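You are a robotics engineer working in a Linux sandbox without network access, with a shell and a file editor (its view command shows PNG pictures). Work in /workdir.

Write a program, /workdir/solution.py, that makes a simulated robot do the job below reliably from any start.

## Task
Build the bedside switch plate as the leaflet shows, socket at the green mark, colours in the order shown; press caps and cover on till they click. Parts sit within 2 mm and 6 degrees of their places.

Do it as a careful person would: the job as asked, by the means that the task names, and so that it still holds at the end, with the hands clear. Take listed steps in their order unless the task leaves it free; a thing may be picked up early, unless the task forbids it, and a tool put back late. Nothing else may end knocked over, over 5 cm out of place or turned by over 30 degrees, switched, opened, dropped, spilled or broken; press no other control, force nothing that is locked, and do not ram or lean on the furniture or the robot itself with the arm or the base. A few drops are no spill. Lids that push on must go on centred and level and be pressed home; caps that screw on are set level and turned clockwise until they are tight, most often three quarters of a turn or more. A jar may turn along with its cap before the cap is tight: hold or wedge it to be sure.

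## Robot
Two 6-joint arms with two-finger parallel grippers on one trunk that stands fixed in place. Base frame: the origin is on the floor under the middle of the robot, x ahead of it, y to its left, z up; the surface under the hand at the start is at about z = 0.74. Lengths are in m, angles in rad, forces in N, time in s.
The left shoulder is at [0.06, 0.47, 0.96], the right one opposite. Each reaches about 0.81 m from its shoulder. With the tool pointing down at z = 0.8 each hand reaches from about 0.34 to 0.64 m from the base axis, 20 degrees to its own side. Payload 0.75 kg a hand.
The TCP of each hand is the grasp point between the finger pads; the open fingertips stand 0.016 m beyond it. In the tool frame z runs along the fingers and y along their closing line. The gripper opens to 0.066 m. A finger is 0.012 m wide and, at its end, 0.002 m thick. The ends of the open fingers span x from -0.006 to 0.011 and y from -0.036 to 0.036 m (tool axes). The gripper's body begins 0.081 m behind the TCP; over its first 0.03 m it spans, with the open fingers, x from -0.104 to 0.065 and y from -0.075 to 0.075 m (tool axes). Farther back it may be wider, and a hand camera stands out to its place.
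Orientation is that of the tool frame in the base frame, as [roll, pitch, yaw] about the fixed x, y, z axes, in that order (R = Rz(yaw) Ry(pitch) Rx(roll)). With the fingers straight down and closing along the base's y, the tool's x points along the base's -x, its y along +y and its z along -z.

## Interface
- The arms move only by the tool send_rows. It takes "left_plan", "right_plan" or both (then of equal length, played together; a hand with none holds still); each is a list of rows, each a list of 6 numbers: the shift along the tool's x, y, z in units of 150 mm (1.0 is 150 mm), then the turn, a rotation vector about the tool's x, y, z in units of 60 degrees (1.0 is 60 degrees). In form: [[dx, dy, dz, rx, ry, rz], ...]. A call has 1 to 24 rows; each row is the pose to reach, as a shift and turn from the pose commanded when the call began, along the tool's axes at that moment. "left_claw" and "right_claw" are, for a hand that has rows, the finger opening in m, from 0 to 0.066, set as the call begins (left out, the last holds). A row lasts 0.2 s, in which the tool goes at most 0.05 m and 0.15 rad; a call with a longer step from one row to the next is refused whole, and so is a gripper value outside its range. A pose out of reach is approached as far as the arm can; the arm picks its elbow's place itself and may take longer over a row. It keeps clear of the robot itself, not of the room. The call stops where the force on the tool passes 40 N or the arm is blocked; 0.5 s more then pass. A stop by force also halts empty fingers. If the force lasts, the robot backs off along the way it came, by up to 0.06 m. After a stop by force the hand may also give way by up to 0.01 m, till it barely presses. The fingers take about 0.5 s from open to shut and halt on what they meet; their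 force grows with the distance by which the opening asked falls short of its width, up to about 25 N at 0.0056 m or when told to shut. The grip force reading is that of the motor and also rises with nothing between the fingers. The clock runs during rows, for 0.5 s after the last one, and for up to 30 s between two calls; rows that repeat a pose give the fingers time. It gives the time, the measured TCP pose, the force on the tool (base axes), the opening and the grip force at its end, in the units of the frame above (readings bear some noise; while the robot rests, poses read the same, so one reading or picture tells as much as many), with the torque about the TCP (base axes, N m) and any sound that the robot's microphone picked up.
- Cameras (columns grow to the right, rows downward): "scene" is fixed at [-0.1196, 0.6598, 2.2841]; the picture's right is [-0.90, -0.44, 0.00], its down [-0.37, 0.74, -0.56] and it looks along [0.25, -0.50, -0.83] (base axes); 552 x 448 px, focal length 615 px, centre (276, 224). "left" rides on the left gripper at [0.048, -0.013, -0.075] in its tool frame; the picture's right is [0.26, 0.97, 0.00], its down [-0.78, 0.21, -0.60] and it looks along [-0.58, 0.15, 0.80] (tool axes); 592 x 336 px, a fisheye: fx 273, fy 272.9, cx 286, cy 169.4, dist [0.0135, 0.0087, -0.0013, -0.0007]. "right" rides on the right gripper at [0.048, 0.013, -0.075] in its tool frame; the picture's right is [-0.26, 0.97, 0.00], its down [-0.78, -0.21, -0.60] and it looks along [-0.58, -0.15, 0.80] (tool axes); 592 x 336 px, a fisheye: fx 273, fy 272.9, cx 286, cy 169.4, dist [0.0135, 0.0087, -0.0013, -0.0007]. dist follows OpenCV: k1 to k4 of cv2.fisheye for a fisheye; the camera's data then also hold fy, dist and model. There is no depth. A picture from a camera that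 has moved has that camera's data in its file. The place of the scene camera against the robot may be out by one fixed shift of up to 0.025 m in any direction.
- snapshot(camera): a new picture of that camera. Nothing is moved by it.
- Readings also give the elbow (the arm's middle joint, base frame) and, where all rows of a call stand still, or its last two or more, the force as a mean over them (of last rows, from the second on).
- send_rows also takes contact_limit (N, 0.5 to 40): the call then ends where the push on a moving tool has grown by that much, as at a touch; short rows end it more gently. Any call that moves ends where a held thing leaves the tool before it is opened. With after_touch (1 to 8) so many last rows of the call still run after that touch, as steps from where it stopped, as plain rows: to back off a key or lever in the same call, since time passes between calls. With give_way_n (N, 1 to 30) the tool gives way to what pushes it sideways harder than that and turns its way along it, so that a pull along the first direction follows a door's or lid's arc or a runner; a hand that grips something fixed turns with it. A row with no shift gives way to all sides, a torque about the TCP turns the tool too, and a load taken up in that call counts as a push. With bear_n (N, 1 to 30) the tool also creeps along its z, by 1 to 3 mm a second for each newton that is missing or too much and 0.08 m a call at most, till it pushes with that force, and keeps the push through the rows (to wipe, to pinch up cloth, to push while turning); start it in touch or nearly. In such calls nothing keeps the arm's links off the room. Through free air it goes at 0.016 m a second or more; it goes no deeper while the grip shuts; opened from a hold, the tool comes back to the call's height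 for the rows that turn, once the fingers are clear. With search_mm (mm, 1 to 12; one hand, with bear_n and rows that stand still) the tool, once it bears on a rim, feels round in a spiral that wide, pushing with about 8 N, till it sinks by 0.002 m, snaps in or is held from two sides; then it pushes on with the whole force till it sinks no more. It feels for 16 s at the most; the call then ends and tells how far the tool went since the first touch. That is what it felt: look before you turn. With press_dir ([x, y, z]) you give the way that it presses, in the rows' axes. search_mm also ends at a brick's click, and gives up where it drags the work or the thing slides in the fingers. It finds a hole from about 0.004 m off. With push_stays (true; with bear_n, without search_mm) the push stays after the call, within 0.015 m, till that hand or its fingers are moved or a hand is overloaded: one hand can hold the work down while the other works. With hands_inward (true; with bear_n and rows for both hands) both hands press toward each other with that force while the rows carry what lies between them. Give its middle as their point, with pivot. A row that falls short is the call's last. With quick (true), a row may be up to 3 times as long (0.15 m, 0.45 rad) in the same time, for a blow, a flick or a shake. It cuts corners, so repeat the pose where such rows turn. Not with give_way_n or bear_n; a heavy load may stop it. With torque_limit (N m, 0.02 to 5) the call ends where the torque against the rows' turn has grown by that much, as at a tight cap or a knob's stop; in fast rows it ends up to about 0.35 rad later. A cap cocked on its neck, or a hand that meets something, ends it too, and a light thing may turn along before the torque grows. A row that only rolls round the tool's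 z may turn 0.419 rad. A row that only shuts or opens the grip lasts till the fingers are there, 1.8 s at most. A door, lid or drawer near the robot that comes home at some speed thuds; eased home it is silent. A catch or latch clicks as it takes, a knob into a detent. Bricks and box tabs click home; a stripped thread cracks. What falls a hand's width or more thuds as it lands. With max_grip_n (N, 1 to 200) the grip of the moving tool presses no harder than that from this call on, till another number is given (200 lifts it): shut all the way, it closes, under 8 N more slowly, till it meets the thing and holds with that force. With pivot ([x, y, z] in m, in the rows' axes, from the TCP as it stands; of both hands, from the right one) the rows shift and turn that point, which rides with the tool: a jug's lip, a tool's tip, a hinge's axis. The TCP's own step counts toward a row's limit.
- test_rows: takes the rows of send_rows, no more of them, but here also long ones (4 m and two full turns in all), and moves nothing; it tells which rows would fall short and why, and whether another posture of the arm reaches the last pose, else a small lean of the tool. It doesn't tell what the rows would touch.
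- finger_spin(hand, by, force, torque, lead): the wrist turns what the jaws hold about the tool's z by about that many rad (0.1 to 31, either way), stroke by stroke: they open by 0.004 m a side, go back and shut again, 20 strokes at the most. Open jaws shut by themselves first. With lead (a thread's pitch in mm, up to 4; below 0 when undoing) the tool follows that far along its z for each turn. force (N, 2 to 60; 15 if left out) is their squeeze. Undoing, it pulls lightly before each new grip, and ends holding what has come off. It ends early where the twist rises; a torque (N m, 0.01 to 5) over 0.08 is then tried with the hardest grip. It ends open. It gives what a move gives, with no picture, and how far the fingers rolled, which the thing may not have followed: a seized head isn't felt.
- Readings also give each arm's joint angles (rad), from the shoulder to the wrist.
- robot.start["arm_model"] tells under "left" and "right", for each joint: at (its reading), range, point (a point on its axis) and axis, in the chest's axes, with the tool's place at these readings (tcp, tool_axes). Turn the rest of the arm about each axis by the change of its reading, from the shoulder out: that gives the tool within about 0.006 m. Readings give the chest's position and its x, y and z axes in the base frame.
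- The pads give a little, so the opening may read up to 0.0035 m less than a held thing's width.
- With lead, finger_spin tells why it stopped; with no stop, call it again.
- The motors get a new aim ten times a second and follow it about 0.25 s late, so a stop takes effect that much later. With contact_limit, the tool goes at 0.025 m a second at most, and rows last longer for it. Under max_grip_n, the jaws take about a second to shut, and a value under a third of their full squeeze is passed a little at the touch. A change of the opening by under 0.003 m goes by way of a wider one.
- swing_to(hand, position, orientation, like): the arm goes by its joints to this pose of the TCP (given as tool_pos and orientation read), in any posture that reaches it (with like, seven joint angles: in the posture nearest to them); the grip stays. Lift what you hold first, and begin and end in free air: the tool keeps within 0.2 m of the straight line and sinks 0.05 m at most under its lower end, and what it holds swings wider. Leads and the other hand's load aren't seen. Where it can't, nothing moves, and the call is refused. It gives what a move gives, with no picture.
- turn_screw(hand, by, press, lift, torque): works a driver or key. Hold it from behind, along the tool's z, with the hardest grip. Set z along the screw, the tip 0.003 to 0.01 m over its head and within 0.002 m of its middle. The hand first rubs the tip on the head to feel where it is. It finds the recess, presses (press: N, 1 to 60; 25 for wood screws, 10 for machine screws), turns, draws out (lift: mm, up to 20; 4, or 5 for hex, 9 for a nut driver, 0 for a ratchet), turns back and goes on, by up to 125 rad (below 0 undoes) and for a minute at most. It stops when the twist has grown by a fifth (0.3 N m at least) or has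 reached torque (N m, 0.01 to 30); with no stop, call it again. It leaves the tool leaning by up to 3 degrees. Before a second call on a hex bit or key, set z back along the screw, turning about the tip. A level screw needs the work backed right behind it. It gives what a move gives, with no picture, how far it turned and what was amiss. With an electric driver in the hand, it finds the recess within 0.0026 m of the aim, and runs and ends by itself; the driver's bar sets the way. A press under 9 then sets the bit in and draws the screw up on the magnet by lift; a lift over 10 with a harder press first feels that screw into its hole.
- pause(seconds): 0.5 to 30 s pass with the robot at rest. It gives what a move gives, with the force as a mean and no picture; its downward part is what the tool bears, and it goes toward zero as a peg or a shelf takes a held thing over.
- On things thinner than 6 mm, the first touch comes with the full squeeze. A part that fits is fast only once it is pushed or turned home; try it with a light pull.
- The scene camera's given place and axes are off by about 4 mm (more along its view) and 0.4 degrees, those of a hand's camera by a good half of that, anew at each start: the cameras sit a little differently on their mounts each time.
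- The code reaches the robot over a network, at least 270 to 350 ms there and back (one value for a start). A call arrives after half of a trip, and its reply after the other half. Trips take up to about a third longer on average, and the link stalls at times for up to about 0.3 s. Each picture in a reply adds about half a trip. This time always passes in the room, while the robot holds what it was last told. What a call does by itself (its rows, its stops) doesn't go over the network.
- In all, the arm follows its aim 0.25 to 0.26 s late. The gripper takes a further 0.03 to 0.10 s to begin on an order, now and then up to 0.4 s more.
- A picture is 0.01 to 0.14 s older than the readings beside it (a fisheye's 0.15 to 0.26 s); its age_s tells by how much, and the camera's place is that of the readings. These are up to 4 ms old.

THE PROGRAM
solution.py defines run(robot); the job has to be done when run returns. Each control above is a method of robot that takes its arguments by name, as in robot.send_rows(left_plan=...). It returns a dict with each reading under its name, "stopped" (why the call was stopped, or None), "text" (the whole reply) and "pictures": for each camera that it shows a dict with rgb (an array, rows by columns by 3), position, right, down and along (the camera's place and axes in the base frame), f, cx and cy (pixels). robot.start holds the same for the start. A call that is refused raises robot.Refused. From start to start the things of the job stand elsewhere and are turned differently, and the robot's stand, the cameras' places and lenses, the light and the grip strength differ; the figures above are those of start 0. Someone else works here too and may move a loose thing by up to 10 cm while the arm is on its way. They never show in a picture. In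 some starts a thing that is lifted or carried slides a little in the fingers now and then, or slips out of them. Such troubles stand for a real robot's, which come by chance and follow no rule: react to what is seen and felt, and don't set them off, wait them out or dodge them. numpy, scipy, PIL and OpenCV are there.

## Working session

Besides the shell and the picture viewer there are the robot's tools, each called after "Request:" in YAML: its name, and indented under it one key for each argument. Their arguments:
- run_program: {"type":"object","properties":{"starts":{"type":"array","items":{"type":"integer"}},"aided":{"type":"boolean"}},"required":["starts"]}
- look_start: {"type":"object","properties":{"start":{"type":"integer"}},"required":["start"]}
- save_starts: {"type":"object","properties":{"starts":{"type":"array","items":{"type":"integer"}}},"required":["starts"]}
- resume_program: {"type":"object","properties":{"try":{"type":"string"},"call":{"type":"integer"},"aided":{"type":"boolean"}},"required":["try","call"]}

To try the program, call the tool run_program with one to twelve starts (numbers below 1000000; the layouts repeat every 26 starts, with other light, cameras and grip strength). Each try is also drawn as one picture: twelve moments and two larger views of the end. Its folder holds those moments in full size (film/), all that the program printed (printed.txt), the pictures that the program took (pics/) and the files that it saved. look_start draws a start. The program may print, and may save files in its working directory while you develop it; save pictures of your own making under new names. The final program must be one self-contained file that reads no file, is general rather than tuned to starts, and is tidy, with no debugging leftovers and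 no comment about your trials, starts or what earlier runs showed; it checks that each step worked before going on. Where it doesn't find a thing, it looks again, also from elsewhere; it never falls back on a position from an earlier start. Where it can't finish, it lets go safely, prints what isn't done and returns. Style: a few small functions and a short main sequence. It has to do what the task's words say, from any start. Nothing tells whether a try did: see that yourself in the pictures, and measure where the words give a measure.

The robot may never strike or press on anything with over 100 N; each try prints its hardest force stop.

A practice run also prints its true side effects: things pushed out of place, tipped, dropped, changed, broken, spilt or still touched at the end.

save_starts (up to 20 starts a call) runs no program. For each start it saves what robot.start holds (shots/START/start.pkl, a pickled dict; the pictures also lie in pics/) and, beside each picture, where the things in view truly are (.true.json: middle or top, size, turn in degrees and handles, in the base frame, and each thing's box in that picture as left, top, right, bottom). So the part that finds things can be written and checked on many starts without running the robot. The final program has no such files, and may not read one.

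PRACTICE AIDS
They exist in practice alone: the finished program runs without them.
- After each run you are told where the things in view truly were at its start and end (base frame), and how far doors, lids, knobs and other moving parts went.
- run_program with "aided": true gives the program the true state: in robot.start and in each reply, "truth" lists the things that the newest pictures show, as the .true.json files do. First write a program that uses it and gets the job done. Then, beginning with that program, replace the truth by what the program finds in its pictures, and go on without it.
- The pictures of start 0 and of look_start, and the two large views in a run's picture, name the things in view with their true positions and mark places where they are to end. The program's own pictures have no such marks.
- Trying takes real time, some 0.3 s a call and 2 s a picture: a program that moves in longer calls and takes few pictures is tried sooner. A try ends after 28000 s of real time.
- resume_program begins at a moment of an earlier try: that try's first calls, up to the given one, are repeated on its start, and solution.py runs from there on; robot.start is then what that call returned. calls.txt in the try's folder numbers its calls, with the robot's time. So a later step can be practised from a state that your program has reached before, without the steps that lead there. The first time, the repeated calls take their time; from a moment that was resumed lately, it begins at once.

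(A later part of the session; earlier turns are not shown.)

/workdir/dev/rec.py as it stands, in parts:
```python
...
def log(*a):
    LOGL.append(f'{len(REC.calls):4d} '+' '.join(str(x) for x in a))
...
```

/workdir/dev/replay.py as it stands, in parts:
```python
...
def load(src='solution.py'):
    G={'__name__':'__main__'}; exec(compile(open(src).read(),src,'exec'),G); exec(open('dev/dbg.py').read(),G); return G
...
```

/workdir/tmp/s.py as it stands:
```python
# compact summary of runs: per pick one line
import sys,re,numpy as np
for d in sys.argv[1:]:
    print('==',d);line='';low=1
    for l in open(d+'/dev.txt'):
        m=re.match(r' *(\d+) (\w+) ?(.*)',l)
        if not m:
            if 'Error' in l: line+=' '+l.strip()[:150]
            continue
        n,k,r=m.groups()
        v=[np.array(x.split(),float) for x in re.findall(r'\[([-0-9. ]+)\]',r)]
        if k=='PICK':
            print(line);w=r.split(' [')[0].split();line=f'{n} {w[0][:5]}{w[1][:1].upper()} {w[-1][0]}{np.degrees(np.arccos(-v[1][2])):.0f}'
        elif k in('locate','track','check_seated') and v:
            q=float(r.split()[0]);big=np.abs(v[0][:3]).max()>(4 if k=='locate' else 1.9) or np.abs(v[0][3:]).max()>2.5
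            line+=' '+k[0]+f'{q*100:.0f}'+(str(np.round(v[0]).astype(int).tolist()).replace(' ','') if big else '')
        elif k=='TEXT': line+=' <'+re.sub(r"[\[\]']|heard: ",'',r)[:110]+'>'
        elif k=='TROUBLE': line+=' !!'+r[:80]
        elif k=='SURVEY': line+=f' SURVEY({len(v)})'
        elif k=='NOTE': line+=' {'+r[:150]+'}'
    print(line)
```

Request:
run_program:
  starts: [87,88,89,90,95,96,97,104,105,107,108,118]
  aided: true

```text
start 87: the program ran to its end; ended at 475 s after 191 calls; force stops 0; side effects: none; picture: runs/024_start87/film.png
truly, at the start (base frame, m): grid frame middle [0.302, -0.027, 0.754], turned -83.0 degrees; wide socket module middle [0.627, -0.011, 0.757], turned -116.0 degrees; pilot lamp module middle [0.547, -0.009, 0.757], turned -83.0 degrees; switch module middle [0.424, -0.003, 0.757], turned -85.0 degrees; switch module middle [0.424, 0.076, 0.757], turned -66.0 degrees; switch module middle [0.432, 0.168, 0.757], turned -121.0 degrees; switch module middle [0.311, 0.147, 0.757], turned -74.0 degrees; switch module middle [0.63, 0.14, 0.757], turned -102.0 degrees; socket face middle [0.515, -0.473, 0.746], turned -67.0 degrees; orange lens middle [0.405, -0.465, 0.746], turned -79.0 degrees; red rocker middle [0.449, -0.562, 0.746], turned -76.0 degrees; black rocker middle [0.542, -0.409, 0.746], turned -95.0 degrees; white rocker middle [0.27, -0.496, 0.746], turned -92.0 degrees; blue rocker middle [0.382, -0.529, 0.746], turned -120.0 degrees; black rocker middle [0.437, -0.361, 0.746], turned -103.0 degrees; cover plate middle [0.308, -0.321, 0.757], turned -88.0 degrees
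truly, at the end (base frame, m): grid frame middle [0.485, -0.19, 0.794], turned -90.0 degrees; wide socket module middle [0.622, -0.007, 0.757], turned -112.0 degrees; pilot lamp module middle [0.578, -0.056, 0.751], turned -97.0 degrees; switch module middle [0.424, -0.003, 0.757], turned -85.0 degrees; switch module middle [0.424, 0.076, 0.757], turned -66.0 degrees; switch module middle [0.432, 0.168, 0.757], turned -121.0 degrees; switch module middle [0.63, 0.14, 0.757], turned -102.0 degrees; socket face middle [0.515, -0.473, 0.746], turned -67.0 degrees; orange lens middle [0.405, -0.465, 0.746], turned -79.0 degrees; red rocker middle [0.449, -0.562, 0.746], turned -76.0 degrees; black rocker middle [0.542, -0.409, 0.746], turned -95.0 degrees; white rocker middle [0.27, -0.496, 0.746], turned -92.0 degrees; blue rocker middle [0.382, -0.529, 0.746], turned -120.0 degrees; black rocker middle [0.437, -0.361, 0.746], turned -103.0 degrees; cover plate middle [0.308, -0.321, 0.757], turned -88.0 degrees; blue dispenser pump head middle [0.405, 0.32, 0.896], slid to -0.0 (shut 0.0, open 0.011)
truly, parts that move: blue dispenser pump head slides from 0 (shut) to 11 (open) mm: -0 at the start, -0 to -0 on the way, -0 at the end
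Not fitted: socket module, switch module, switch module, switch module, switch module, switch module, lamp module, socket face, red rocker, black rocker, white rocker, blue rocker, black rocker, orange lens, cover plate (the left arm stopped: out of reach).

start 88: the program ran to its end; ended at 1054 s after 523 calls; force stops 0; side effects: none; picture: runs/024_start88/film.png
truly, at the start (base frame, m): grid frame middle [0.306, -0.079, 0.754], turned -80.0 degrees; wide socket module middle [0.524, 0.079, 0.757], turned -96.0 degrees; pilot lamp module middle [0.456, 0.057, 0.757], turned -101.0 degrees; switch module middle [0.443, 0.008, 0.757], turned -78.0 degrees; switch module middle [0.37, 0.075, 0.757], turned -111.0 degrees; switch module middle [0.303, 0.071, 0.757], turned -94.0 degrees; switch module middle [0.419, 0.193, 0.757], turned -92.0 degrees; switch module middle [0.61, 0.043, 0.757], turned -120.0 degrees; socket face middle [0.5, -0.458, 0.746], turned -98.0 degrees; orange lens middle [0.427, -0.433, 0.746], turned -83.0 degrees; red rocker middle [0.413, -0.496, 0.746], turned -119.0 degrees; black rocker middle [0.504, -0.368, 0.746], turned -98.0 degrees; white rocker middle [0.323, -0.505, 0.746], turned -90.0 degrees; blue rocker middle [0.597, -0.567, 0.746], turned -84.0 degrees; black rocker middle [0.406, -0.39, 0.746], turned -89.0 degrees; cover plate middle [0.302, -0.339, 0.757], turned -87.0 degrees
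truly, at the end (base frame, m): grid frame middle [0.485, -0.19, 0.794], turned -90.0 degrees; pilot lamp module middle [0.484, -0.267, 0.79], turned -90.0 degrees; socket face middle [0.484, -0.123, 0.805], turned -90.0 degrees; orange lens middle [0.484, -0.267, 0.805], turned -90.0 degrees; red rocker middle [0.484, -0.156, 0.805], turned -90.0 degrees; black rocker middle [0.484, -0.245, 0.805], turned -90.0 degrees; white rocker middle [0.484, -0.2, 0.805], turned -90.0 degrees; blue rocker middle [0.484, -0.223, 0.805], turned -90.0 degrees; black rocker middle [0.484, -0.178, 0.805], turned -90.0 degrees; cover plate middle [0.485, -0.19, 0.802], turned -90.0 degrees; blue dispenser pump head middle [0.405, 0.32, 0.896], slid to -0.0 (shut 0.0, open 0.011); blue dispenser pump middle [0.405, 0.325, 0.811], turned -90.0 degrees; brass thumb nut middle [0.295, 0.32, 0.747], turned 90.0 degrees; frame rest middle [0.302, -0.339, 0.746], turned -87.0 degrees; black dispenser pump head middle [0.475, 0.32, 0.896], slid to -0.0 (shut 0.0, open 0.011); brass thumb nut middle [0.295, 0.39, 0.747], turned 90.0 degrees
truly, parts that move: blue dispenser pump head slides from 0 (shut) to 11 (open) mm: -0 at the start, -0 to -0 on the way, -0 at the end; black dispenser pump head slides from 0 (shut) to 11 (open) mm: -0 at the start, -0 to -0 on the way, -0 at the end

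start 89: the program ran to its end; ended at 1030 s after 514 calls; force stops 0; side effects: none; picture: runs/024_start89/film.png
truly, at the start (base frame, m): grid frame middle [0.313, -0.082, 0.754], turned -81.0 degrees; wide socket module middle [0.579, 0.041, 0.757], turned -84.0 degrees; pilot lamp module middle [0.501, -0.018, 0.757], turned -83.0 degrees; switch module middle [0.43, -0.005, 0.757], turned -88.0 degrees; switch module middle [0.485, 0.065, 0.757], turned -75.0 degrees; switch module middle [0.444, 0.156, 0.757], turned -72.0 degrees; switch module middle [0.366, 0.14, 0.757], turned -114.0 degrees; switch module middle [0.641, 0.119, 0.757], turned -57.0 degrees; socket face middle [0.58, -0.495, 0.746], turned -110.0 degrees; orange lens middle [0.486, -0.449, 0.746], turned -53.0 degrees; red rocker middle [0.402, -0.532, 0.746], turned -86.0 degrees; black rocker middle [0.529, -0.388, 0.746], turned -61.0 degrees; white rocker middle [0.262, -0.512, 0.746], turned -86.0 degrees; blue rocker middle [0.492, -0.537, 0.746], turned -103.0 degrees; black rocker middle [0.417, -0.398, 0.746], turned -122.0 degrees; cover plate middle [0.322, -0.353, 0.757], turned -90.0 degrees
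truly, at the end (base frame, m): grid frame middle [0.484, -0.19, 0.794], turned -90.0 degrees; wide socket module middle [0.484, -0.123, 0.79], turned -90.0 degrees; pilot lamp module middle [0.484, -0.267, 0.79], turned -90.0 degrees; switch module middle [0.484, -0.178, 0.79], turned -90.0 degrees; switch module middle [0.484, -0.245, 0.79], turned -90.0 degrees; switch module middle [0.484, -0.223, 0.79], turned -90.0 degrees; switch module middle [0.484, -0.2, 0.79], turned -90.0 degrees; socket face middle [0.484, -0.123, 0.805], turned -90.0 degrees; orange lens middle [0.484, -0.267, 0.805], turned -90.0 degrees; red rocker middle [0.484, -0.156, 0.805], turned -90.0 degrees; black rocker middle [0.484, -0.245, 0.805], turned -90.0 degrees; white rocker middle [0.484, -0.2, 0.805], turned -90.0 degrees; blue rocker middle [0.484, -0.223, 0.805], turned -90.0 degrees; black rocker middle [0.484, -0.178, 0.805], turned -90.0 degrees; cover plate middle [0.485, -0.19, 0.802], turned -90.0 degrees; blue dispenser pump head middle [0.405, 0.32, 0.896], slid to -0.0 (shut 0.0, open 0.011)
truly, parts that move: blue dispenser pump head slides from 0 (shut) to 11 (open) mm: -0 at the start, -0 to -0 on the way, -0 at the end

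start 90: the program ran to its end; ended at 1142 s after 577 calls; force stops 0; side effects: none; picture: runs/024_start90/film.png
truly, at the start (base frame, m): grid frame middle [0.357, -0.061, 0.754], turned -78.0 degrees; wide socket module middle [0.552, 0.085, 0.757], turned -76.0 degrees; pilot lamp module middle [0.573, -0.004, 0.757], turned -105.0 degrees; switch module middle [0.474, 0.016, 0.757], turned -99.0 degrees; switch module middle [0.475, 0.077, 0.757], turned -106.0 degrees; switch module middle [0.49, 0.176, 0.757], turned -107.0 degrees; switch module middle [0.317, 0.135, 0.757], turned -62.0 degrees; switch module middle [0.556, 0.164, 0.757], turned -109.0 degrees; socket face middle [0.658, -0.367, 0.746], turned -102.0 degrees; orange lens middle [0.524, -0.464, 0.746], turned -87.0 degrees; red rocker middle [0.434, -0.54, 0.746], turned -98.0 degrees; black rocker middle [0.549, -0.423, 0.746], turned -87.0 degrees; white rocker middle [0.313, -0.494, 0.746], turned -57.0 degrees; blue rocker middle [0.621, -0.469, 0.746], turned -107.0 degrees; black rocker middle [0.477, -0.392, 0.746], turned -112.0 degrees; cover plate middle [0.368, -0.322, 0.757], turned -92.0 degrees
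truly, at the end (base frame, m): grid frame middle [0.535, -0.19, 0.794], turned -90.0 degrees; pilot lamp module middle [0.534, -0.267, 0.79], turned -90.0 degrees; switch module middle [0.535, -0.222, 0.79], turned -90.0 degrees; switch module middle [0.534, -0.245, 0.79], turned -90.0 degrees; socket face middle [0.534, -0.123, 0.805], turned -90.0 degrees; orange lens middle [0.534, -0.267, 0.805], turned -90.0 degrees; red rocker middle [0.534, -0.156, 0.805], turned -90.0 degrees; black rocker middle [0.535, -0.178, 0.805], turned -90.0 degrees; white rocker middle [0.534, -0.2, 0.805], turned -90.0 degrees; blue rocker middle [0.535, -0.222, 0.805], turned -90.0 degrees; black rocker middle [0.534, -0.245, 0.805], turned -90.0 degrees; cover plate middle [0.535, -0.19, 0.802], turned -90.0 degrees; blue dispenser pump head middle [0.455, 0.32, 0.896], slid to -0.0 (shut 0.0, open 0.011); blue dispenser pump middle [0.455, 0.325, 0.811], turned -90.0 degrees; brass thumb nut middle [0.345, 0.32, 0.747], turned 90.0 degrees; frame rest middle [0.368, -0.322, 0.746], turned -92.0 degrees
truly, parts that move: blue dispenser pump head slides from 0 (shut) to 11 (open) mm: -0 at the start, -0 to -0 on the way, -0 at the end; black dispenser pump head slides from 0 (shut) to 11 (open) mm: -0 at the start, -0 to -0 on the way, -0 at the end; green dispenser pump head slides from 0 (shut) to 11 (open) mm: -0 at the start, -0 to -0 on the way, -0 at the end

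start 95: the program ran to its end; ended at 1026 s after 512 calls; force stops 0; side effects: none; picture: runs/024_start95/film.png
truly, at the start (base frame, m): grid frame middle [0.298, -0.062, 0.754], turned -91.0 degrees; wide socket module middle [0.581, 0.106, 0.757], turned -65.0 degrees; pilot lamp module middle [0.507, 0.004, 0.757], turned -115.0 degrees; switch module middle [0.398, -0.026, 0.757], turned -67.0 degrees; switch module middle [0.491, 0.115, 0.757], turned -106.0 degrees; switch module middle [0.437, 0.058, 0.757], turned -120.0 degrees; switch module middle [0.413, 0.159, 0.757], turned -108.0 degrees; switch module middle [0.477, 0.162, 0.757], turned -82.0 degrees; socket face middle [0.54, -0.465, 0.746], turned -73.0 degrees; orange lens middle [0.422, -0.439, 0.746], turned -69.0 degrees; red rocker middle [0.468, -0.491, 0.746], turned -112.0 degrees; black rocker middle [0.542, -0.4, 0.746], turned -76.0 degrees; white rocker middle [0.294, -0.479, 0.746], turned -92.0 degrees; blue rocker middle [0.376, -0.519, 0.746], turned -84.0 degrees; black rocker middle [0.48, -0.356, 0.746], turned -91.0 degrees; cover plate middle [0.307, -0.326, 0.757], turned -84.0 degrees
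truly, at the end (base frame, m): grid frame middle [0.485, -0.19, 0.794], turned -90.0 degrees; wide socket module middle [0.484, -0.123, 0.79], turned -90.0 degrees; pilot lamp module middle [0.485, -0.267, 0.79], turned -90.0 degrees; switch module middle [0.484, -0.178, 0.79], turned -90.0 degrees; switch module middle [0.484, -0.245, 0.79], turned -90.0 degrees; switch module middle [0.484, -0.156, 0.79], turned -90.0 degrees; switch module middle [0.484, -0.223, 0.79], turned -90.0 degrees; switch module middle [0.484, -0.201, 0.79], turned -90.0 degrees; socket face middle [0.484, -0.123, 0.805], turned -90.0 degrees; orange lens middle [0.485, -0.267, 0.805], turned -91.0 degrees; red rocker middle [0.484, -0.156, 0.805], turned -90.0 degrees; black rocker middle [0.484, -0.178, 0.805], turned -90.0 degrees; white rocker middle [0.484, -0.201, 0.805], turned -90.0 degrees; blue rocker middle [0.484, -0.223, 0.805], turned -90.0 degrees; black rocker middle [0.484, -0.245, 0.805], turned -90.0 degrees; cover plate middle [0.485, -0.19, 0.802], turned -90.0 degrees
truly, parts that move: blue dispenser pump head slides from 0 (shut) to 11 (open) mm: -0 at the start, -0 to -0 on the way, -0 at the end

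start 96: the program ran to its end; ended at 1062 s after 543 calls; force stops 0; side effects: none; picture: runs/024_start96/film.png
truly, at the start (base frame, m): grid frame middle [0.296, -0.056, 0.754], turned -89.0 degrees; wide socket module middle [0.573, 0.055, 0.757], turned -90.0 degrees; pilot lamp module middle [0.466, -0.004, 0.757], turned -73.0 degrees; switch module middle [0.397, -0.014, 0.757], turned -97.0 degrees; switch module middle [0.481, 0.07, 0.757], turned -93.0 degrees; switch module middle [0.434, 0.116, 0.757], turned -85.0 degrees; switch module middle [0.317, 0.123, 0.757], turned -66.0 degrees; switch module middle [0.544, 0.194, 0.757], turned -101.0 degrees; socket face middle [0.526, -0.481, 0.746], turned -67.0 degrees; orange lens middle [0.455, -0.445, 0.746], turned -76.0 degrees; red rocker middle [0.423, -0.56, 0.746], turned -85.0 degrees; black rocker middle [0.5, -0.395, 0.746], turned -103.0 degrees; white rocker middle [0.426, -0.506, 0.746], turned -61.0 degrees; blue rocker middle [0.561, -0.548, 0.746], turned -85.0 degrees; black rocker middle [0.421, -0.392, 0.746], turned -70.0 degrees; cover plate middle [0.305, -0.319, 0.757], turned -96.0 degrees
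truly, at the end (base frame, m): pilot lamp module middle [0.484, -0.267, 0.79], turned -90.0 degrees; switch module middle [0.484, -0.245, 0.79], turned -90.0 degrees; socket face middle [0.484, -0.123, 0.805], turned -90.0 degrees; orange lens middle [0.484, -0.267, 0.805], turned -90.0 degrees; red rocker middle [0.484, -0.156, 0.805], turned -89.0 degrees; black rocker middle [0.484, -0.178, 0.805], turned -90.0 degrees; white rocker middle [0.484, -0.2, 0.805], turned -91.0 degrees; blue rocker middle [0.484, -0.222, 0.805], turned -90.0 degrees; black rocker middle [0.484, -0.245, 0.805], turned -90.0 degrees; cover plate middle [0.485, -0.19, 0.802], turned -91.0 degrees; blue dispenser pump middle [0.405, 0.325, 0.811], turned -90.0 degrees; brass thumb nut middle [0.295, 0.32, 0.747], turned 90.0 degrees; frame rest middle [0.305, -0.319, 0.746], turned -96.0 degrees; black dispenser pump head middle [0.475, 0.32, 0.896], slid to -0.0 (shut 0.0, open 0.011); brass thumb nut middle [0.295, 0.39, 0.747], turned 90.0 degrees; black dispenser pump middle [0.475, 0.325, 0.811], turned -90.0 degrees
truly, parts that move: blue dispenser pump head slides from 0 (shut) to 11 (open) mm: -0 at the start, -0 to -0 on the way, -0 at the end; black dispenser pump head slides from 0 (shut) to 11 (open) mm: -0 at the start, -0 to -0 on the way, -0 at the end

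start 97: the program ran to its end; ended at 1056 s after 521 calls; force stops 0; side effects: none; picture: runs/024_start97/film.png
truly, at the start (base frame, m): grid frame middle [0.306, -0.066, 0.754], turned -81.0 degrees; wide socket module middle [0.526, 0.083, 0.757], turned -78.0 degrees; pilot lamp module middle [0.536, -0.011, 0.757], turned -100.0 degrees; switch module middle [0.446, -0.002, 0.757], turned -100.0 degrees; switch module middle [0.451, 0.059, 0.757], turned -87.0 degrees; switch module middle [0.446, 0.175, 0.757], turned -106.0 degrees; switch module middle [0.329, 0.139, 0.757], turned -105.0 degrees; switch module middle [0.646, 0.132, 0.757], turned -119.0 degrees; socket face middle [0.56, -0.47, 0.746], turned -98.0 degrees; orange lens middle [0.487, -0.461, 0.746], turned -50.0 degrees; red rocker middle [0.399, -0.548, 0.746], turned -67.0 degrees; black rocker middle [0.511, -0.397, 0.746], turned -75.0 degrees; white rocker middle [0.343, -0.494, 0.746], turned -74.0 degrees; blue rocker middle [0.529, -0.558, 0.746], turned -91.0 degrees; black rocker middle [0.441, -0.36, 0.746], turned -104.0 degrees; cover plate middle [0.317, -0.339, 0.757], turned -94.0 degrees
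truly, at the end (base frame, m): grid frame middle [0.485, -0.19, 0.794], turned -90.0 degrees; pilot lamp module middle [0.484, -0.267, 0.79], turned -90.0 degrees; switch module middle [0.484, -0.222, 0.79], turned -90.0 degrees; switch module middle [0.484, -0.2, 0.79], turned -90.0 degrees; switch module middle [0.484, -0.178, 0.79], turned -90.0 degrees; switch module middle [0.484, -0.245, 0.79], turned -90.0 degrees; socket face middle [0.484, -0.123, 0.805], turned -90.0 degrees; orange lens middle [0.484, -0.267, 0.805], turned -90.0 degrees; red rocker middle [0.484, -0.156, 0.805], turned -90.0 degrees; black rocker middle [0.484, -0.178, 0.805], turned -90.0 degrees; white rocker middle [0.484, -0.2, 0.805], turned -90.0 degrees; blue rocker middle [0.484, -0.222, 0.805], turned -90.0 degrees; black rocker middle [0.484, -0.245, 0.805], turned -90.0 degrees; cover plate middle [0.485, -0.19, 0.802], turned -90.0 degrees; blue dispenser pump head middle [0.405, 0.32, 0.896], slid to -0.0 (shut 0.0, open 0.011); blue dispenser pump middle [0.405, 0.325, 0.811], turned -90.0 degrees
truly, parts that move: blue dispenser pump head slides from 0 (shut) to 11 (open) mm: -0 at the start, -0 to -0 on the way, -0 at the end

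start 104: the program ran to its end; ended at 1050 s after 533 calls; force stops 0; side effects: none; picture: runs/024_start104/film.png
truly, at the start (base frame, m): grid frame middle [0.321, -0.034, 0.754], turned -89.0 degrees; wide socket module middle [0.576, -0.003, 0.757], turned -110.0 degrees; pilot lamp module middle [0.507, -0.001, 0.757], turned -91.0 degrees; switch module middle [0.486, 0.063, 0.757], turned -85.0 degrees; switch module middle [0.423, 0.041, 0.757], turned -85.0 degrees; switch module middle [0.435, 0.176, 0.757], turned -83.0 degrees; switch module middle [0.366, 0.131, 0.757], turned -49.0 degrees; switch module middle [0.511, 0.136, 0.757], turned -89.0 degrees; socket face middle [0.488, -0.482, 0.746], turned -101.0 degrees; orange lens middle [0.42, -0.453, 0.746], turned -91.0 degrees; red rocker middle [0.407, -0.535, 0.746], turned -84.0 degrees; black rocker middle [0.488, -0.427, 0.746], turned -97.0 degrees; white rocker middle [0.263, -0.499, 0.746], turned -116.0 degrees; blue rocker middle [0.536, -0.553, 0.746], turned -100.0 degrees; black rocker middle [0.428, -0.372, 0.746], turned -124.0 degrees; cover plate middle [0.324, -0.332, 0.757], turned -92.0 degrees
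truly, at the end (base frame, m): grid frame middle [0.485, -0.19, 0.794], turned -90.0 degrees; wide socket module middle [0.484, -0.124, 0.79], turned -90.0 degrees; pilot lamp module middle [0.484, -0.267, 0.79], turned -90.0 degrees; switch module middle [0.484, -0.245, 0.79], turned -90.0 degrees; switch module middle [0.484, -0.156, 0.79], turned -90.0 degrees; switch module middle [0.484, -0.222, 0.79], turned -90.0 degrees; switch module middle [0.484, -0.2, 0.79], turned -90.0 degrees; switch module middle [0.484, -0.178, 0.79], turned -90.0 degrees; socket face middle [0.484, -0.124, 0.805], turned -90.0 degrees; orange lens middle [0.484, -0.267, 0.805], turned -90.0 degrees; red rocker middle [0.484, -0.156, 0.805], turned -89.0 degrees; black rocker middle [0.484, -0.178, 0.805], turned -90.0 degrees; white rocker middle [0.484, -0.2, 0.805], turned -90.0 degrees; blue rocker middle [0.484, -0.222, 0.805], turned -90.0 degrees; black rocker middle [0.484, -0.245, 0.805], turned -90.0 degrees; cover plate middle [0.485, -0.19, 0.802], turned -90.0 degrees

start 105: the program ran to its end; ended at 1004 s after 517 calls; force stops 0; side effects: none; picture: runs/024_start105/film.png
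truly, at the start (base frame, m): grid frame middle [0.286, -0.048, 0.754], turned -90.0 degrees; wide socket module middle [0.635, 0.041, 0.757], turned -108.0 degrees; pilot lamp module middle [0.546, 0.045, 0.757], turned -122.0 degrees; switch module middle [0.423, -0.013, 0.757], turned -72.0 degrees; switch module middle [0.466, 0.081, 0.757], turned -94.0 degrees; switch module middle [0.403, 0.099, 0.757], turned -95.0 degrees; switch module middle [0.435, 0.174, 0.757], turned -99.0 degrees; switch module middle [0.508, 0.19, 0.757], turned -88.0 degrees; socket face middle [0.522, -0.464, 0.746], turned -73.0 degrees; orange lens middle [0.428, -0.46, 0.746], turned -81.0 degrees; red rocker middle [0.44, -0.552, 0.746], turned -78.0 degrees; black rocker middle [0.513, -0.404, 0.746], turned -80.0 degrees; white rocker middle [0.373, -0.519, 0.746], turned -90.0 degrees; blue rocker middle [0.546, -0.545, 0.746], turned -83.0 degrees; black rocker middle [0.437, -0.364, 0.746], turned -92.0 degrees; cover plate middle [0.315, -0.326, 0.757], turned -99.0 degrees
truly, at the end (base frame, m): grid frame middle [0.485, -0.19, 0.794], turned -90.0 degrees; wide socket module middle [0.485, -0.124, 0.79], turned -90.0 degrees; pilot lamp module middle [0.484, -0.267, 0.79], turned -90.0 degrees; switch module middle [0.484, -0.223, 0.79], turned -90.0 degrees; switch module middle [0.484, -0.245, 0.79], turned -90.0 degrees; switch module middle [0.485, -0.179, 0.79], turned -90.0 degrees; switch module middle [0.484, -0.201, 0.79], turned -90.0 degrees; switch module middle [0.485, -0.157, 0.79], turned -90.0 degrees; socket face middle [0.485, -0.124, 0.805], turned -90.0 degrees; orange lens middle [0.484, -0.267, 0.805], turned -90.0 degrees; red rocker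 middle [0.485, -0.157, 0.805], turned -90.0 degrees; black rocker middle [0.484, -0.245, 0.805], turned -90.0 degrees; white rocker middle [0.484, -0.201, 0.805], turned -90.0 degrees; blue rocker middle [0.484, -0.223, 0.805], turned -90.0 degrees; black rocker middle [0.485, -0.179, 0.805], turned -90.0 degrees; cover plate middle [0.485, -0.19, 0.802], turned -90.0 degrees
truly, parts that move: blue dispenser pump head slides from 0 (shut) to 11 (open) mm: -0 at the start, -0 to -0 on the way, -0 at the end

start 107: the program ran to its end; ended at 480 s after 159 calls; force stops 0; side effects: none; picture: runs/024_start107/film.png
truly, at the start (base frame, m): grid frame middle [0.348, -0.03, 0.754], turned -83.0 degrees; wide socket module middle [0.647, 0.037, 0.757], turned -100.0 degrees; pilot lamp module middle [0.566, 0.025, 0.757], turned -66.0 degrees; switch module middle [0.473, 0.023, 0.757], turned -97.0 degrees; switch module middle [0.575, 0.09, 0.757], turned -104.0 degrees; switch module middle [0.491, 0.117, 0.757], turned -64.0 degrees; switch module middle [0.419, 0.164, 0.757], turned -90.0 degrees; switch module middle [0.541, 0.182, 0.757], turned -88.0 degrees; socket face middle [0.551, -0.466, 0.746], turned -67.0 degrees; orange lens middle [0.449, -0.444, 0.746], turned -81.0 degrees; red rocker middle [0.417, -0.543, 0.746], turned -86.0 degrees; black rocker middle [0.563, -0.372, 0.746], turned -86.0 degrees; white rocker middle [0.333, -0.483, 0.746], turned -83.0 degrees; blue rocker middle [0.516, -0.572, 0.746], turned -110.0 degrees; black rocker middle [0.449, -0.403, 0.746], turned -90.0 degrees; cover plate middle [0.34, -0.329, 0.757], turned -93.0 degrees
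truly, at the end (base frame, m): grid frame middle [0.535, -0.19, 0.794], turned -90.0 degrees; wide socket module middle [0.647, 0.037, 0.757], turned -100.0 degrees; pilot lamp module middle [0.565, 0.025, 0.757], turned -66.0 degrees; switch module middle [0.473, 0.023, 0.757], turned -97.0 degrees; switch module middle [0.599, 0.106, 0.757], turned -110.0 degrees; switch module middle [0.491, 0.117, 0.757], turned -64.0 degrees; switch module middle [0.419, 0.164, 0.757], turned -90.0 degrees; switch module middle [0.541, 0.182, 0.757], turned -88.0 degrees; socket face middle [0.551, -0.466, 0.746], turned -67.0 degrees; orange lens middle [0.449, -0.444, 0.746], turned -81.0 degrees; red rocker middle [0.417, -0.543, 0.746], turned -86.0 degrees; black rocker middle [0.563, -0.372, 0.746], turned -86.0 degrees; white rocker middle [0.333, -0.483, 0.746], turned -83.0 degrees; blue rocker middle [0.516, -0.572, 0.746], turned -110.0 degrees; black rocker middle [0.449, -0.403, 0.746], turned -90.0 degrees; cover plate middle [0.34, -0.329, 0.757], turned -93.0 degrees
Not fitted: socket module, switch module, switch module, switch module, switch module, switch module, lamp module, socket face, red rocker, black rocker, white rocker, blue rocker, black rocker, orange lens, cover plate (it is not where it was seen).

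start 108: the program ran to its end; ended at 1161 s after 571 calls; force stops 0; side effects: none; picture: runs/024_start108/film.png
truly, at the start (base frame, m): grid frame middle [0.286, -0.027, 0.754], turned -92.0 degrees; wide socket module middle [0.518, 0.069, 0.757], turned -88.0 degrees; pilot lamp module middle [0.511, -0.002, 0.757], turned -89.0 degrees; switch module middle [0.432, 0.012, 0.757], turned -70.0 degrees; switch module middle [0.387, 0.068, 0.757], turned -96.0 degrees; switch module middle [0.45, 0.107, 0.757], turned -95.0 degrees; switch module middle [0.385, 0.165, 0.757], turned -54.0 degrees; switch module middle [0.625, 0.033, 0.757], turned -64.0 degrees; socket face middle [0.528, -0.485, 0.746], turned -90.0 degrees; orange lens middle [0.435, -0.437, 0.746], turned -63.0 degrees; red rocker middle [0.432, -0.489, 0.746], turned -90.0 degrees; black rocker middle [0.495, -0.376, 0.746], turned -111.0 degrees; white rocker middle [0.3, -0.489, 0.746], turned -88.0 degrees; blue rocker middle [0.446, -0.552, 0.746], turned -104.0 degrees; black rocker middle [0.433, -0.354, 0.746], turned -94.0 degrees; cover plate middle [0.318, -0.312, 0.757], turned -97.0 degrees
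truly, at the end (base frame, m): grid frame middle [0.485, -0.19, 0.794], turned -90.0 degrees; wide socket module middle [0.485, -0.122, 0.79], turned -90.0 degrees; pilot lamp module middle [0.484, -0.267, 0.79], turned -90.0 degrees; switch module middle [0.485, -0.2, 0.79], turned -90.0 degrees; switch module middle [0.485, -0.245, 0.79], turned -90.0 degrees; switch module middle [0.485, -0.178, 0.79], turned -90.0 degrees; switch module middle [0.485, -0.222, 0.79], turned -90.0 degrees; switch module middle [0.485, -0.156, 0.79], turned -90.0 degrees; socket face middle [0.485, -0.122, 0.805], turned -90.0 degrees; orange lens middle [0.484, -0.267, 0.805], turned -91.0 degrees; red rocker middle [0.485, -0.156, 0.805], turned -90.0 degrees; black rocker middle [0.485, -0.178, 0.805], turned -90.0 degrees; white rocker middle [0.485, -0.2, 0.805], turned -90.0 degrees; blue rocker middle [0.485, -0.222, 0.805], turned -90.0 degrees; black rocker middle [0.485, -0.245, 0.805], turned -90.0 degrees; cover plate middle [0.485, -0.19, 0.802], turned -90.0 degrees
truly, parts that move: blue dispenser pump head slides from 0 (shut) to 11 (open) mm: -0 at the start, -0 to -0 on the way, -0 at the end; green dispenser pump head slides from 0 (shut) to 11 (open) mm: -0 at the start, -0 to -0 on the way, -0 at the end; black dispenser pump head slides from 0 (shut) to 11 (open) mm: -0 at the start, -0 to -0 on the way, -0 at the end

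start 118: the program ran to its end; ended at 1058 s after 531 calls; force stops 0; side effects: none; picture: runs/024_start118/film.png
truly, at the start (base frame, m): grid frame middle [0.308, -0.034, 0.754], turned -101.0 degrees; wide socket module middle [0.627, 0.075, 0.757], turned -91.0 degrees; pilot lamp module middle [0.596, -0.016, 0.757], turned -76.0 degrees; switch module middle [0.514, 0.061, 0.757], turned -95.0 degrees; switch module middle [0.434, -0.008, 0.757], turned -99.0 degrees; switch module middle [0.413, 0.117, 0.757], turned -70.0 degrees; switch module middle [0.324, 0.151, 0.757], turned -125.0 degrees; switch module middle [0.415, 0.179, 0.757], turned -48.0 degrees; socket face middle [0.517, -0.477, 0.746], turned -89.0 degrees; orange lens middle [0.412, -0.432, 0.746], turned -85.0 degrees; red rocker middle [0.432, -0.514, 0.746], turned -78.0 degrees; black rocker middle [0.492, -0.364, 0.746], turned -79.0 degrees; white rocker middle [0.299, -0.477, 0.746], turned -116.0 degrees; blue rocker middle [0.602, -0.556, 0.746], turned -75.0 degrees; black rocker middle [0.418, -0.369, 0.746], turned -78.0 degrees; cover plate middle [0.304, -0.314, 0.757], turned -94.0 degrees
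truly, at the end (base frame, m): switch module middle [0.484, -0.245, 0.79], turned -90.0 degrees; socket face middle [0.485, -0.123, 0.805], turned -90.0 degrees; orange lens middle [0.484, -0.267, 0.805], turned -90.0 degrees; red rocker middle [0.484, -0.156, 0.805], turned -90.0 degrees; black rocker middle [0.484, -0.178, 0.805], turned -90.0 degrees; white rocker middle [0.484, -0.2, 0.805], turned -90.0 degrees; blue rocker middle [0.484, -0.222, 0.805], turned -90.0 degrees; black rocker middle [0.484, -0.245, 0.805], turned -90.0 degrees; cover plate middle [0.485, -0.19, 0.802], turned -90.0 degrees; blue dispenser pump head middle [0.405, 0.32, 0.896], slid to -0.0 (shut 0.0, open 0.011); blue dispenser pump middle [0.405, 0.325, 0.811], turned -90.0 degrees; brass thumb nut middle [0.295, 0.32, 0.747], turned 90.0 degrees; frame rest middle [0.304, -0.314, 0.746], turned -94.0 degrees; black dispenser pump head middle [0.475, 0.32, 0.896], slid to -0.0 (shut 0.0, open 0.011); brass thumb nut middle [0.295, 0.39, 0.747], turned 90.0 degrees; black dispenser pump middle [0.475, 0.325, 0.811], turned -90.0 degrees
truly, parts that move: blue dispenser pump head slides from 0 (shut) to 11 (open) mm: -0 at the start, -0 to -0 on the way, -0 at the end; black dispenser pump head slides from 0 (shut) to 11 (open) mm: -0 at the start, -0 to -0 on the way, -0 at the end
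```

```bash
cd /workdir; cp solution.py tmp/sol_024.py; python3 tmp/s.py runs/024_* | cut -c1-330 | grep -E '==|!!|pop|(t[0-9]+.*){7}|cover' | head -70
```

```text
== runs/024_start104
498 coverP r0 l86 l90 t93 t81 t86 t80 c90 {p9:1:0} <snap> {p13:1:0}
== runs/024_start105
482 coverP r0 l87 l88 t91 t86 t87 t80 c91 <snap> <pop> {p9:1:0} <snap> {p13:1:0}
== runs/024_start107
85 sockeM l60 l86 !!it is not where it was seen l86 {recover} SURVEY(15)
96 sockeM l60 l89 !!it is not where it was seen l88 {recover} SURVEY(15)
107 sockeM l60 l90 !!it is not where it was seen l84 {recover} SURVEY(15)
118 sockeM l60 l89 !!it is not where it was seen l87 {recover} SURVEY(15)
129 sockeM l60 l90 !!it is not where it was seen l86 {recover} SURVEY(15)
140 sockeM l60 l90 !!it is not where it was seen l84 {recover} SURVEY(15)
151 sockeM l60 l87 !!it is not where it was seen l87
== runs/024_start108
108 gridF r0 l83 l80 t80 t78 t82 t81 t82 t80 t81 t79 t80 t77 c70
418 redR r0 l69 l68 t64 t73 t72 t65 <snap> <pop> <snap> {p9:1:0}
544 coverP r0 l81 l85 t87 t77 t83 t78 c84 <snap> {p9:1:0}
== runs/024_start118
504 coverP r0 l86 l89 t93 t89 t86 t80 c86 <snap> {p9:1:0}
== runs/024_start87
80 sockeM l60 l89 l87 !!the hand is blocked {recover}
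89 sockeM l61 l90 l86 !!the hand is blocked {recover}
97 sockeM l62 l92 l87 t88 t87 <"left hand out of reach, approached as far as the arm can: row 3 (row 3: the arm would meet the robots body; s> !!the left arm stopped: out of reach {recover} t77[-1,2,0,0,0,0]
119 sockeM l62 l86 l87 t90 t76 <"left hand out of reach, approached as far as the arm can: row 3 (row 3: the arm would meet the robots body; s> !!the left arm stopped: out of reach {recover} <the left wrist leant on something, up to 4 N> t78
141 sockeM l57 l88[1,5,-1,0,0,1] l87 !!out of the left arm's reach {recover}
148 sockeM l62 l93 l87 t84 <"left hand out of reach, approached as far as the arm can: row 15 (row 15: the arm would meet the robots body;> !!the left arm stopped: out of reach {recover} t82
168 sockeM l62 l91 l88 t83 <"left hand out of reach, approached as far as the arm can: row 19 (row 19: the arm would meet the robots body;> !!the left arm stopped: out of reach {recover} t84
== runs/024_start88
133 switcM r0 !!it is not where it was seen l34[-28,-27,0,0,0,-170] {recover} SURVEY(14)
496 coverP r0 l86 l88 t92 t84 t84 t79 c92 <snap> {p9:1:0}
== runs/024_start89
156 switcM r8 l69 l70 t70 t72 t72 t74 t74 t73 t74 t74 {p9:1:0}
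487 coverP r0 l81 l85 t84 t82[0,0,-6,0,0,0] t80 t76 c83 <snap> {p9:1:0}
== runs/024_start90
59 gridF r0 l88 l85 t84 t84 t86 t87 t82 t86 t85 t84 t82 t85 t84 t85 c79
100 sockeM l20 !!it is not where it was seen l42[19,28,0,0,0,-83] {recover} SURVEY(15)
550 coverP r0 l85 l87 t86 t81 t82 t76 c95 <snap> {p9:1:0}
== runs/024_start95
95 sockeM r0 !!it is not where it was seen l56[25,26,1,0,0,-2] {recover}
485 coverP r0 l85 l87 t87 t85[0,0,-2,0,0,0] t83 t79 c97 <snap> {p9:1:0}
== runs/024_start96
221 switcM l0 !!it is not where it was seen l24[-4,8,0,0,0,178] {recover} SURVEY(11)
370 redR r8 l63 l72 t71 t69 t68 t69 t71[0,0,3,0,6,1] t64 t68[-1,0,1,0,7,1] t66 t67 t65 t58 t66 <snap> {p9:1:0}
516 coverP r0 l80 l80 t84 t77 t80 t73 c83 <snap> {p9:1:0}
== runs/024_start97
494 coverP r0 l86 l90 t89 t82 t86 t82 c95 <snap> {p9:1:0}
```

```bash
cd /workdir && for s in 87 107; do echo == $s; grep -E 'PICK|TROUBLE|locate|track|NOTE|SURVEY' runs/024_start$s/dev.txt | cut -c1-170 | sed -n '9,75p'; done
```

```text
== 87
  73 track 0.90 [-0.1 0.5 -0.1 -0.0 0.1 -0.1]
  80 PICK socket module left [625 -5 740 0 0 -116] z [0.781 -0.375 -0.500] 44.0
  83 locate 0.89 [0.8 0.4 0.5 1.4 0.3 0.7]
  85 locate 0.87 [0.3 0.0 0.1 -0.1 0.1 -0.0]
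  86 TROUBLE the hand is blocked
  86 NOTE recover
  89 PICK socket module left [625 -6 740 1 -1 -115] z [0.797 -0.367 -0.480] 44.0
  91 locate 0.90 [-0.1 0.7 0.3 0.7 0.0 -0.4]
  93 locate 0.86 [-0.1 -1.1 0.1 0.2 0.2 0.7]
  94 TROUBLE the hand is blocked
  94 NOTE recover
  97 PICK socket module left [624 -6 741 2 -2 -115] z [0.806 -0.364 -0.466] 44.0
  99 locate 0.92 [0.3 1.7 0.1 0.3 -0.1 0.3]
 101 locate 0.87 [0.5 -0.6 0.0 -0.1 0.1 -0.3]
 105 track 0.88 [-0.3 1.8 -0.3 0.1 0.0 -0.1]
 107 track 0.87 [1.2 -0.6 -0.0 0.1 -0.2 -1.6]
 108 TROUBLE the left arm stopped: out of reach
 110 NOTE recover
 115 track 0.77 [-0.6 2.5 0.3 -0.0 -0.1 -0.1]
 119 PICK socket module left [625 -7 741 2 -2 -115] z [0.807 -0.365 -0.465] 44.0
 121 locate 0.86 [-1.2 1.2 -0.4 -0.2 -0.4 0.9]
 123 locate 0.87 [0.5 -0.5 -0.1 -0.2 0.1 -0.3]
 127 track 0.90 [0.0 0.0 -0.0 -1.3 0.1 -1.3]
 129 track 0.76 [0.0 -1.6 0.1 0.2 -0.1 -0.1]
 130 TROUBLE the left arm stopped: out of reach
 132 NOTE recover
 137 track 0.78 [0.1 0.1 0.1 -0.1 -0.1 -0.6]
 141 PICK socket module left [620 -2 740 2 -2 -114] z [0.766 -0.340 -0.546] 44.0
 143 locate 0.88 [1.2 4.9 -0.9 0.1 0.0 1.4]
 145 locate 0.87 [0.2 -0.6 0.7 0.0 -0.1 1.0]
 145 TROUBLE out of the left arm's reach
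 145 NOTE recover
 148 PICK socket module left [624 -5 740 2 -2 -112] z [0.821 -0.326 -0.469] 44.0
 150 locate 0.93 [-1.0 -1.0 0.1 0.1 0.0 -0.8]
 152 locate 0.87 [0.3 0.0 0.0 -0.2 0.1 -0.4]
 156 track 0.84 [0.3 0.9 0.3 -0.9 -0.2 -0.8]
 157 TROUBLE the left arm stopped: out of reach
 159 NOTE recover
 164 track 0.82 [-0.6 0.6 -0.4 -0.0 -0.0 -0.1]
 168 PICK socket module left [623 -4 740 2 -2 -113] z [0.814 -0.341 -0.470] 44.0
 170 locate 0.91 [0.1 0.9 -0.1 -0.0 -0.1 1.0]
 172 locate 0.88 [0.5 -0.2 0.2 -0.1 0.1 -0.3]
 176 track 0.83 [-0.0 1.0 1.8 -0.5 -0.0 -0.7]
 177 TROUBLE the left arm stopped: out of reach
 179 NOTE recover
 184 track 0.84 [0.0 -0.2 0.0 -0.3 -0.1 -0.5]
== 107
  73 track 0.89 [0.1 0.6 1.0 -0.1 -0.0 -0.0]
  76 track 0.84 [-0.1 -0.5 1.1 -0.2 2.2 0.1]
  78 track 0.88 [0.5 1.0 -0.5 -0.0 -0.0 0.0]
  85 PICK socket module left [649 37 740 -0 -0 -102] z [0.845 -0.190 -0.500] 44.0
  88 locate 0.86 [-1.0 -0.1 0.9 0.9 0.7 1.3]
  90 TROUBLE it is not where it was seen
  90 locate 0.86 [0.3 -0.6 0.3 0.6 0.1 0.0]
  90 NOTE recover
  96 SURVEY 10s socket m[649 37 -102]; switch m[546 186 -89]; switch m[424 170 -91]; switch m[495 121 -65]; switch m[474 28 -98]; switch m[578 92 -106]; lamp mod[567 27 -
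  96 PICK socket module left [649 37 740 0 -0 -102] z [0.850 -0.179 -0.496] 44.0
  99 locate 0.89 [-1.2 -0.8 1.4 1.0 0.4 1.0]
 101 TROUBLE it is not where it was seen
 101 locate 0.88 [-0.0 0.1 0.1 0.5 0.1 0.9]
 101 NOTE recover
 107 SURVEY 9s socket m[649 37 -102]; switch m[546 186 -89]; switch m[424 170 -91]; switch m[495 121 -65]; switch m[474 28 -98]; switch m[578 92 -106]; lamp mod[567 27 -6
 107 PICK socket module left [649 37 740 0 -0 -102] z [0.849 -0.177 -0.498] 44.0
 110 locate 0.90 [-1.4 -0.3 1.0 1.0 0.4 1.3]
 112 TROUBLE it is not where it was seen
 112 locate 0.84 [0.0 0.1 -0.2 -0.4 0.1 -0.1]
 112 NOTE recover
 118 SURVEY 11s socket m[649 37 -102]; switch m[546 186 -89]; switch m[424 170 -91]; switch m[495 121 -65]; switch m[474 28 -98]; switch m[578 92 -106]; lamp mod[567 27 -
 118 PICK socket module left [649 37 740 0 -0 -102] z [0.848 -0.179 -0.498] 44.0
 121 locate 0.89 [-1.8 -0.4 1.0 1.0 0.4 1.1]
 123 TROUBLE it is not where it was seen
 123 locate 0.87 [0.4 0.1 -0.3 -0.3 0.0 -0.1]
 123 NOTE recover
 129 SURVEY 11s socket m[649 37 -102]; switch m[546 186 -89]; switch m[424 170 -91]; switch m[495 121 -65]; switch m[474 28 -98]; switch m[578 92 -106]; lamp mod[567 27 -
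 129 PICK socket module left [649 37 740 0 -0 -102] z [0.849 -0.175 -0.498] 44.0
 132 locate 0.90 [-2.0 -0.6 1.1 1.0 0.4 0.7]
 134 TROUBLE it is not where it was seen
 134 locate 0.86 [0.2 -0.4 -0.2 -0.2 0.1 0.1]
 134 NOTE recover
 140 SURVEY 9s socket m[649 36 -102]; switch m[546 186 -89]; switch m[424 170 -91]; switch m[495 121 -65]; switch m[474 28 -98]; switch m[578 92 -106]; lamp mod[567 27 -6
 140 PICK socket module left [649 36 740 0 -0 -102] z [0.848 -0.179 -0.498] 44.0
 143 locate 0.90 [-2.2 -1.1 1.5 1.1 0.4 0.9]
 145 TROUBLE it is not where it was seen
 145 locate 0.84 [0.4 -0.2 -0.4 -0.3 0.1 0.0]
 145 NOTE recover
 151 SURVEY 8s socket m[649 36 -102]; switch m[546 186 -89]; switch m[424 170 -91]; switch m[495 121 -65]; switch m[474 28 -98]; switch m[578 92 -106]; lamp mod[567 27 -6
 151 PICK socket module left [649 36 740 0 -0 -102] z [0.849 -0.174 -0.498] 44.0
 154 locate 0.87 [-2.4 -0.8 1.2 0.9 0.5 0.6]
 156 TROUBLE it is not where it was seen
 156 locate 0.87 [0.4 -0.2 -0.2 -0.2 0.1 0.2]
```

```bash
cd /workdir && cat tmp/a2.py | head -30; grep -n "would meet" -r runs/024_start87/calls.txt runs/024_start87/dev.txt | head -3 | cut -c1-600; python3 - <<'E'
import pickle
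st,calls=pickle.load(open('runs/024_start87/log.pkl','rb'))
for i,c in enumerate(calls):
    if isinstance(c[2],dict) and 'would meet' in c[2].get('text',''):
        print(i,c[2]['text'][:900]);print()
E
python3 tmp/a2.py 024 1.5 full 107:88 107:90 87:85 87:107
```

```text
import sys;sys.path.insert(0,'dev')
from data import *
ims=[];sc=float(sys.argv[2]);crop=None if sys.argv[3]=='full' else (160,70,460,336)
for a in sys.argv[4:]:
    s,c=a.split(':');c=int(c)
    r=next(records(f'runs/{sys.argv[1]}_start{s}',None,lambda r:r.call>=c))
    ims.append(draw(r.view,[([(r.part.shape,r.result[0])],[])] if r.part else [],sc,crop,text=f'{r.view.n} {r.kind}',gamma=.5))
montage(ims,int(1500//ims[0].shape[1]))
runs/024_start87/dev.txt:138: 108 TEXT ["left hand out of reach, approached as far as the arm can: row 3 (row 3: the arm would meet the robot's body; short by 0.005 m and 0.0 rad)", 'the left wrist leant on something, up to 4 N']
runs/024_start87/dev.txt:162: 130 TEXT ["left hand out of reach, approached as far as the arm can: row 3 (row 3: the arm would meet the robot's body; short by 0.005 m and 0.0 rad)", 'the left wrist leant on something, up to 5 N']
runs/024_start87/dev.txt:194: 157 TEXT ["left hand out of reach, approached as far as the arm can: row 15 (row 15: the arm would meet the robot's body; short by 0.004 m and 0.0 rad)"]
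107 t: 289.4
left_tool_pos: [0.3411, -0.0532, 0.7812]
left_orientation: [3.082, 1.051, 3.108]
left_contact_force: [-3.3, 18.9, 9.3]
left_moment: [-0.17, 0.19, -0.12]
left_opening: 0.043
left_grasp_force: 27.8
left_joint angles: [1.37, 1.077, 0.0, 1.094, -1.203, 1.161, 2.014]
left_elbow: [0.1181, 0.183, 1.0501]
left hand out of reach, approached as far as the arm can: row 3 (row 3: the arm would meet the robot's body; short by 0.005 m and 0.0 rad)
right_tool_pos: [0.3775, -0.3995, 0.8776]
right_orientation: [-3.128, -0.019, -2.047]
right_contact_force: [1.6, 1.0, -1.2]
right_moment: [0.0, 0.05, -0.01]
right_opening: 0.066
right_grasp_force: 0.0
right_joint angles: [0.234, 0.08, 0.0, 2.122, -0.031, 0.944, -0.843]
right_elbow: [0.1411, -0.451, 1.254]
left joints allow a turn about the tool's z of: [5.061, -1.047]
the left wrist leant on something, up to 4 N
chest position: [-0.0001, -0.0001, 0.

129 t: 337.8
left_tool_pos: [0.3434, -0.0556, 0.783]
left_orientation: [3.087, 1.068, 3.114]
left_contact_force: [-3.7, 19.1, 8.3]
left_moment: [-0.11, 0.22, -0.13]
left_opening: 0.0429
left_grasp_force: 27.8
left_joint angles: [1.37, 1.089, 0.0, 1.072, -1.218, 1.173, 2.016]
left_elbow: [0.119, 0.182, 1.0459]
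left hand out of reach, approached as far as the arm can: row 3 (row 3: the arm would meet the robot's body; short by 0.005 m and 0.0 rad)
right_tool_pos: [0.3776, -0.3993, 0.8789]
right_orientation: [-3.124, -0.017, -2.049]
right_contact_force: [0.3, 0.2, -0.8]
right_moment: [0.0, 0.0, 0.01]
right_opening: 0.066
right_grasp_force: 0.0
right_joint angles: [0.234, 0.075, 0.0, 2.122, -0.03, 0.942, -0.843]
right_elbow: [0.14, -0.4511, 1.2549]
left joints allow a turn about the tool's z of: [0.873, -1.047]
the left wrist leant on something, up to 5 N
chest position: [-0.0001, -0.0001, 0.960

156 t: 402.9
left_tool_pos: [0.3378, -0.0549, 0.7864]
left_orientation: [3.07, 1.063, 3.102]
left_contact_force: [-3.9, 18.9, 7.3]
left_moment: [0.16, -0.03, 0.27]
left_opening: 0.0428
left_grasp_force: 28.6
left_joint angles: [1.379, 1.077, 0.0, 1.082, -1.206, 1.182, 2.007]
left_elbow: [0.1161, 0.183, 1.0498]
left hand out of reach, approached as far as the arm can: row 15 (row 15: the arm would meet the robot's body; short by 0.004 m and 0.0 rad)
right_tool_pos: [0.3779, -0.3993, 0.8793]
right_orientation: [-3.124, -0.015, -2.049]
right_contact_force: [0.0, 0.0, -0.1]
right_moment: [-0.01, 0.03, 0.01]
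right_opening: 0.066
right_grasp_force: 0.1
right_joint angles: [0.234, 0.075, 0.0, 2.122, -0.03, 0.942, -0.843]
right_elbow: [0.1389, -0.4511, 1.2553]
left joints allow a turn about the tool's z of: [5.061, -1.047]
chest position: [-0.0001, -0.0001, 0.9602]
chest axes: [[1.0, 0.0, 0.0], [0.0

176 t: 448.6
left_tool_pos: [0.3389, -0.0551, 0.7854]
left_orientation: [3.079, 1.065, 3.112]
left_contact_force: [-3.5, 18.7, 8.1]
left_moment: [0.13, -0.08, 0.24]
left_opening: 0.0428
left_grasp_force: 28.9
left_joint angles: [1.377, 1.082, 0.0, 1.075, -1.206, 1.183, 2.009]
left_elbow: [0.1161, 0.183, 1.048]
left hand out of reach, approached as far as the arm can: row 19 (row 19: the arm would meet the robot's body; short by 0.003 m and 0.0 rad)
right_tool_pos: [0.3779, -0.3993, 0.8793]
right_orientation: [-3.122, -0.016, -2.049]
right_contact_force: [0.1, 0.3, -0.2]
right_moment: [0.02, 0.01, -0.01]
right_opening: 0.066
right_grasp_force: 0.1
right_joint angles: [0.234, 0.073, 0.0, 2.122, -0.03, 0.942, -0.843]
right_elbow: [0.1389, -0.4511, 1.2553]
left joints allow a turn about the tool's z of: [1.571, -1.047]
the left wrist leant on something, up to 4 N
chest position: [-0.0001, -0.000
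```

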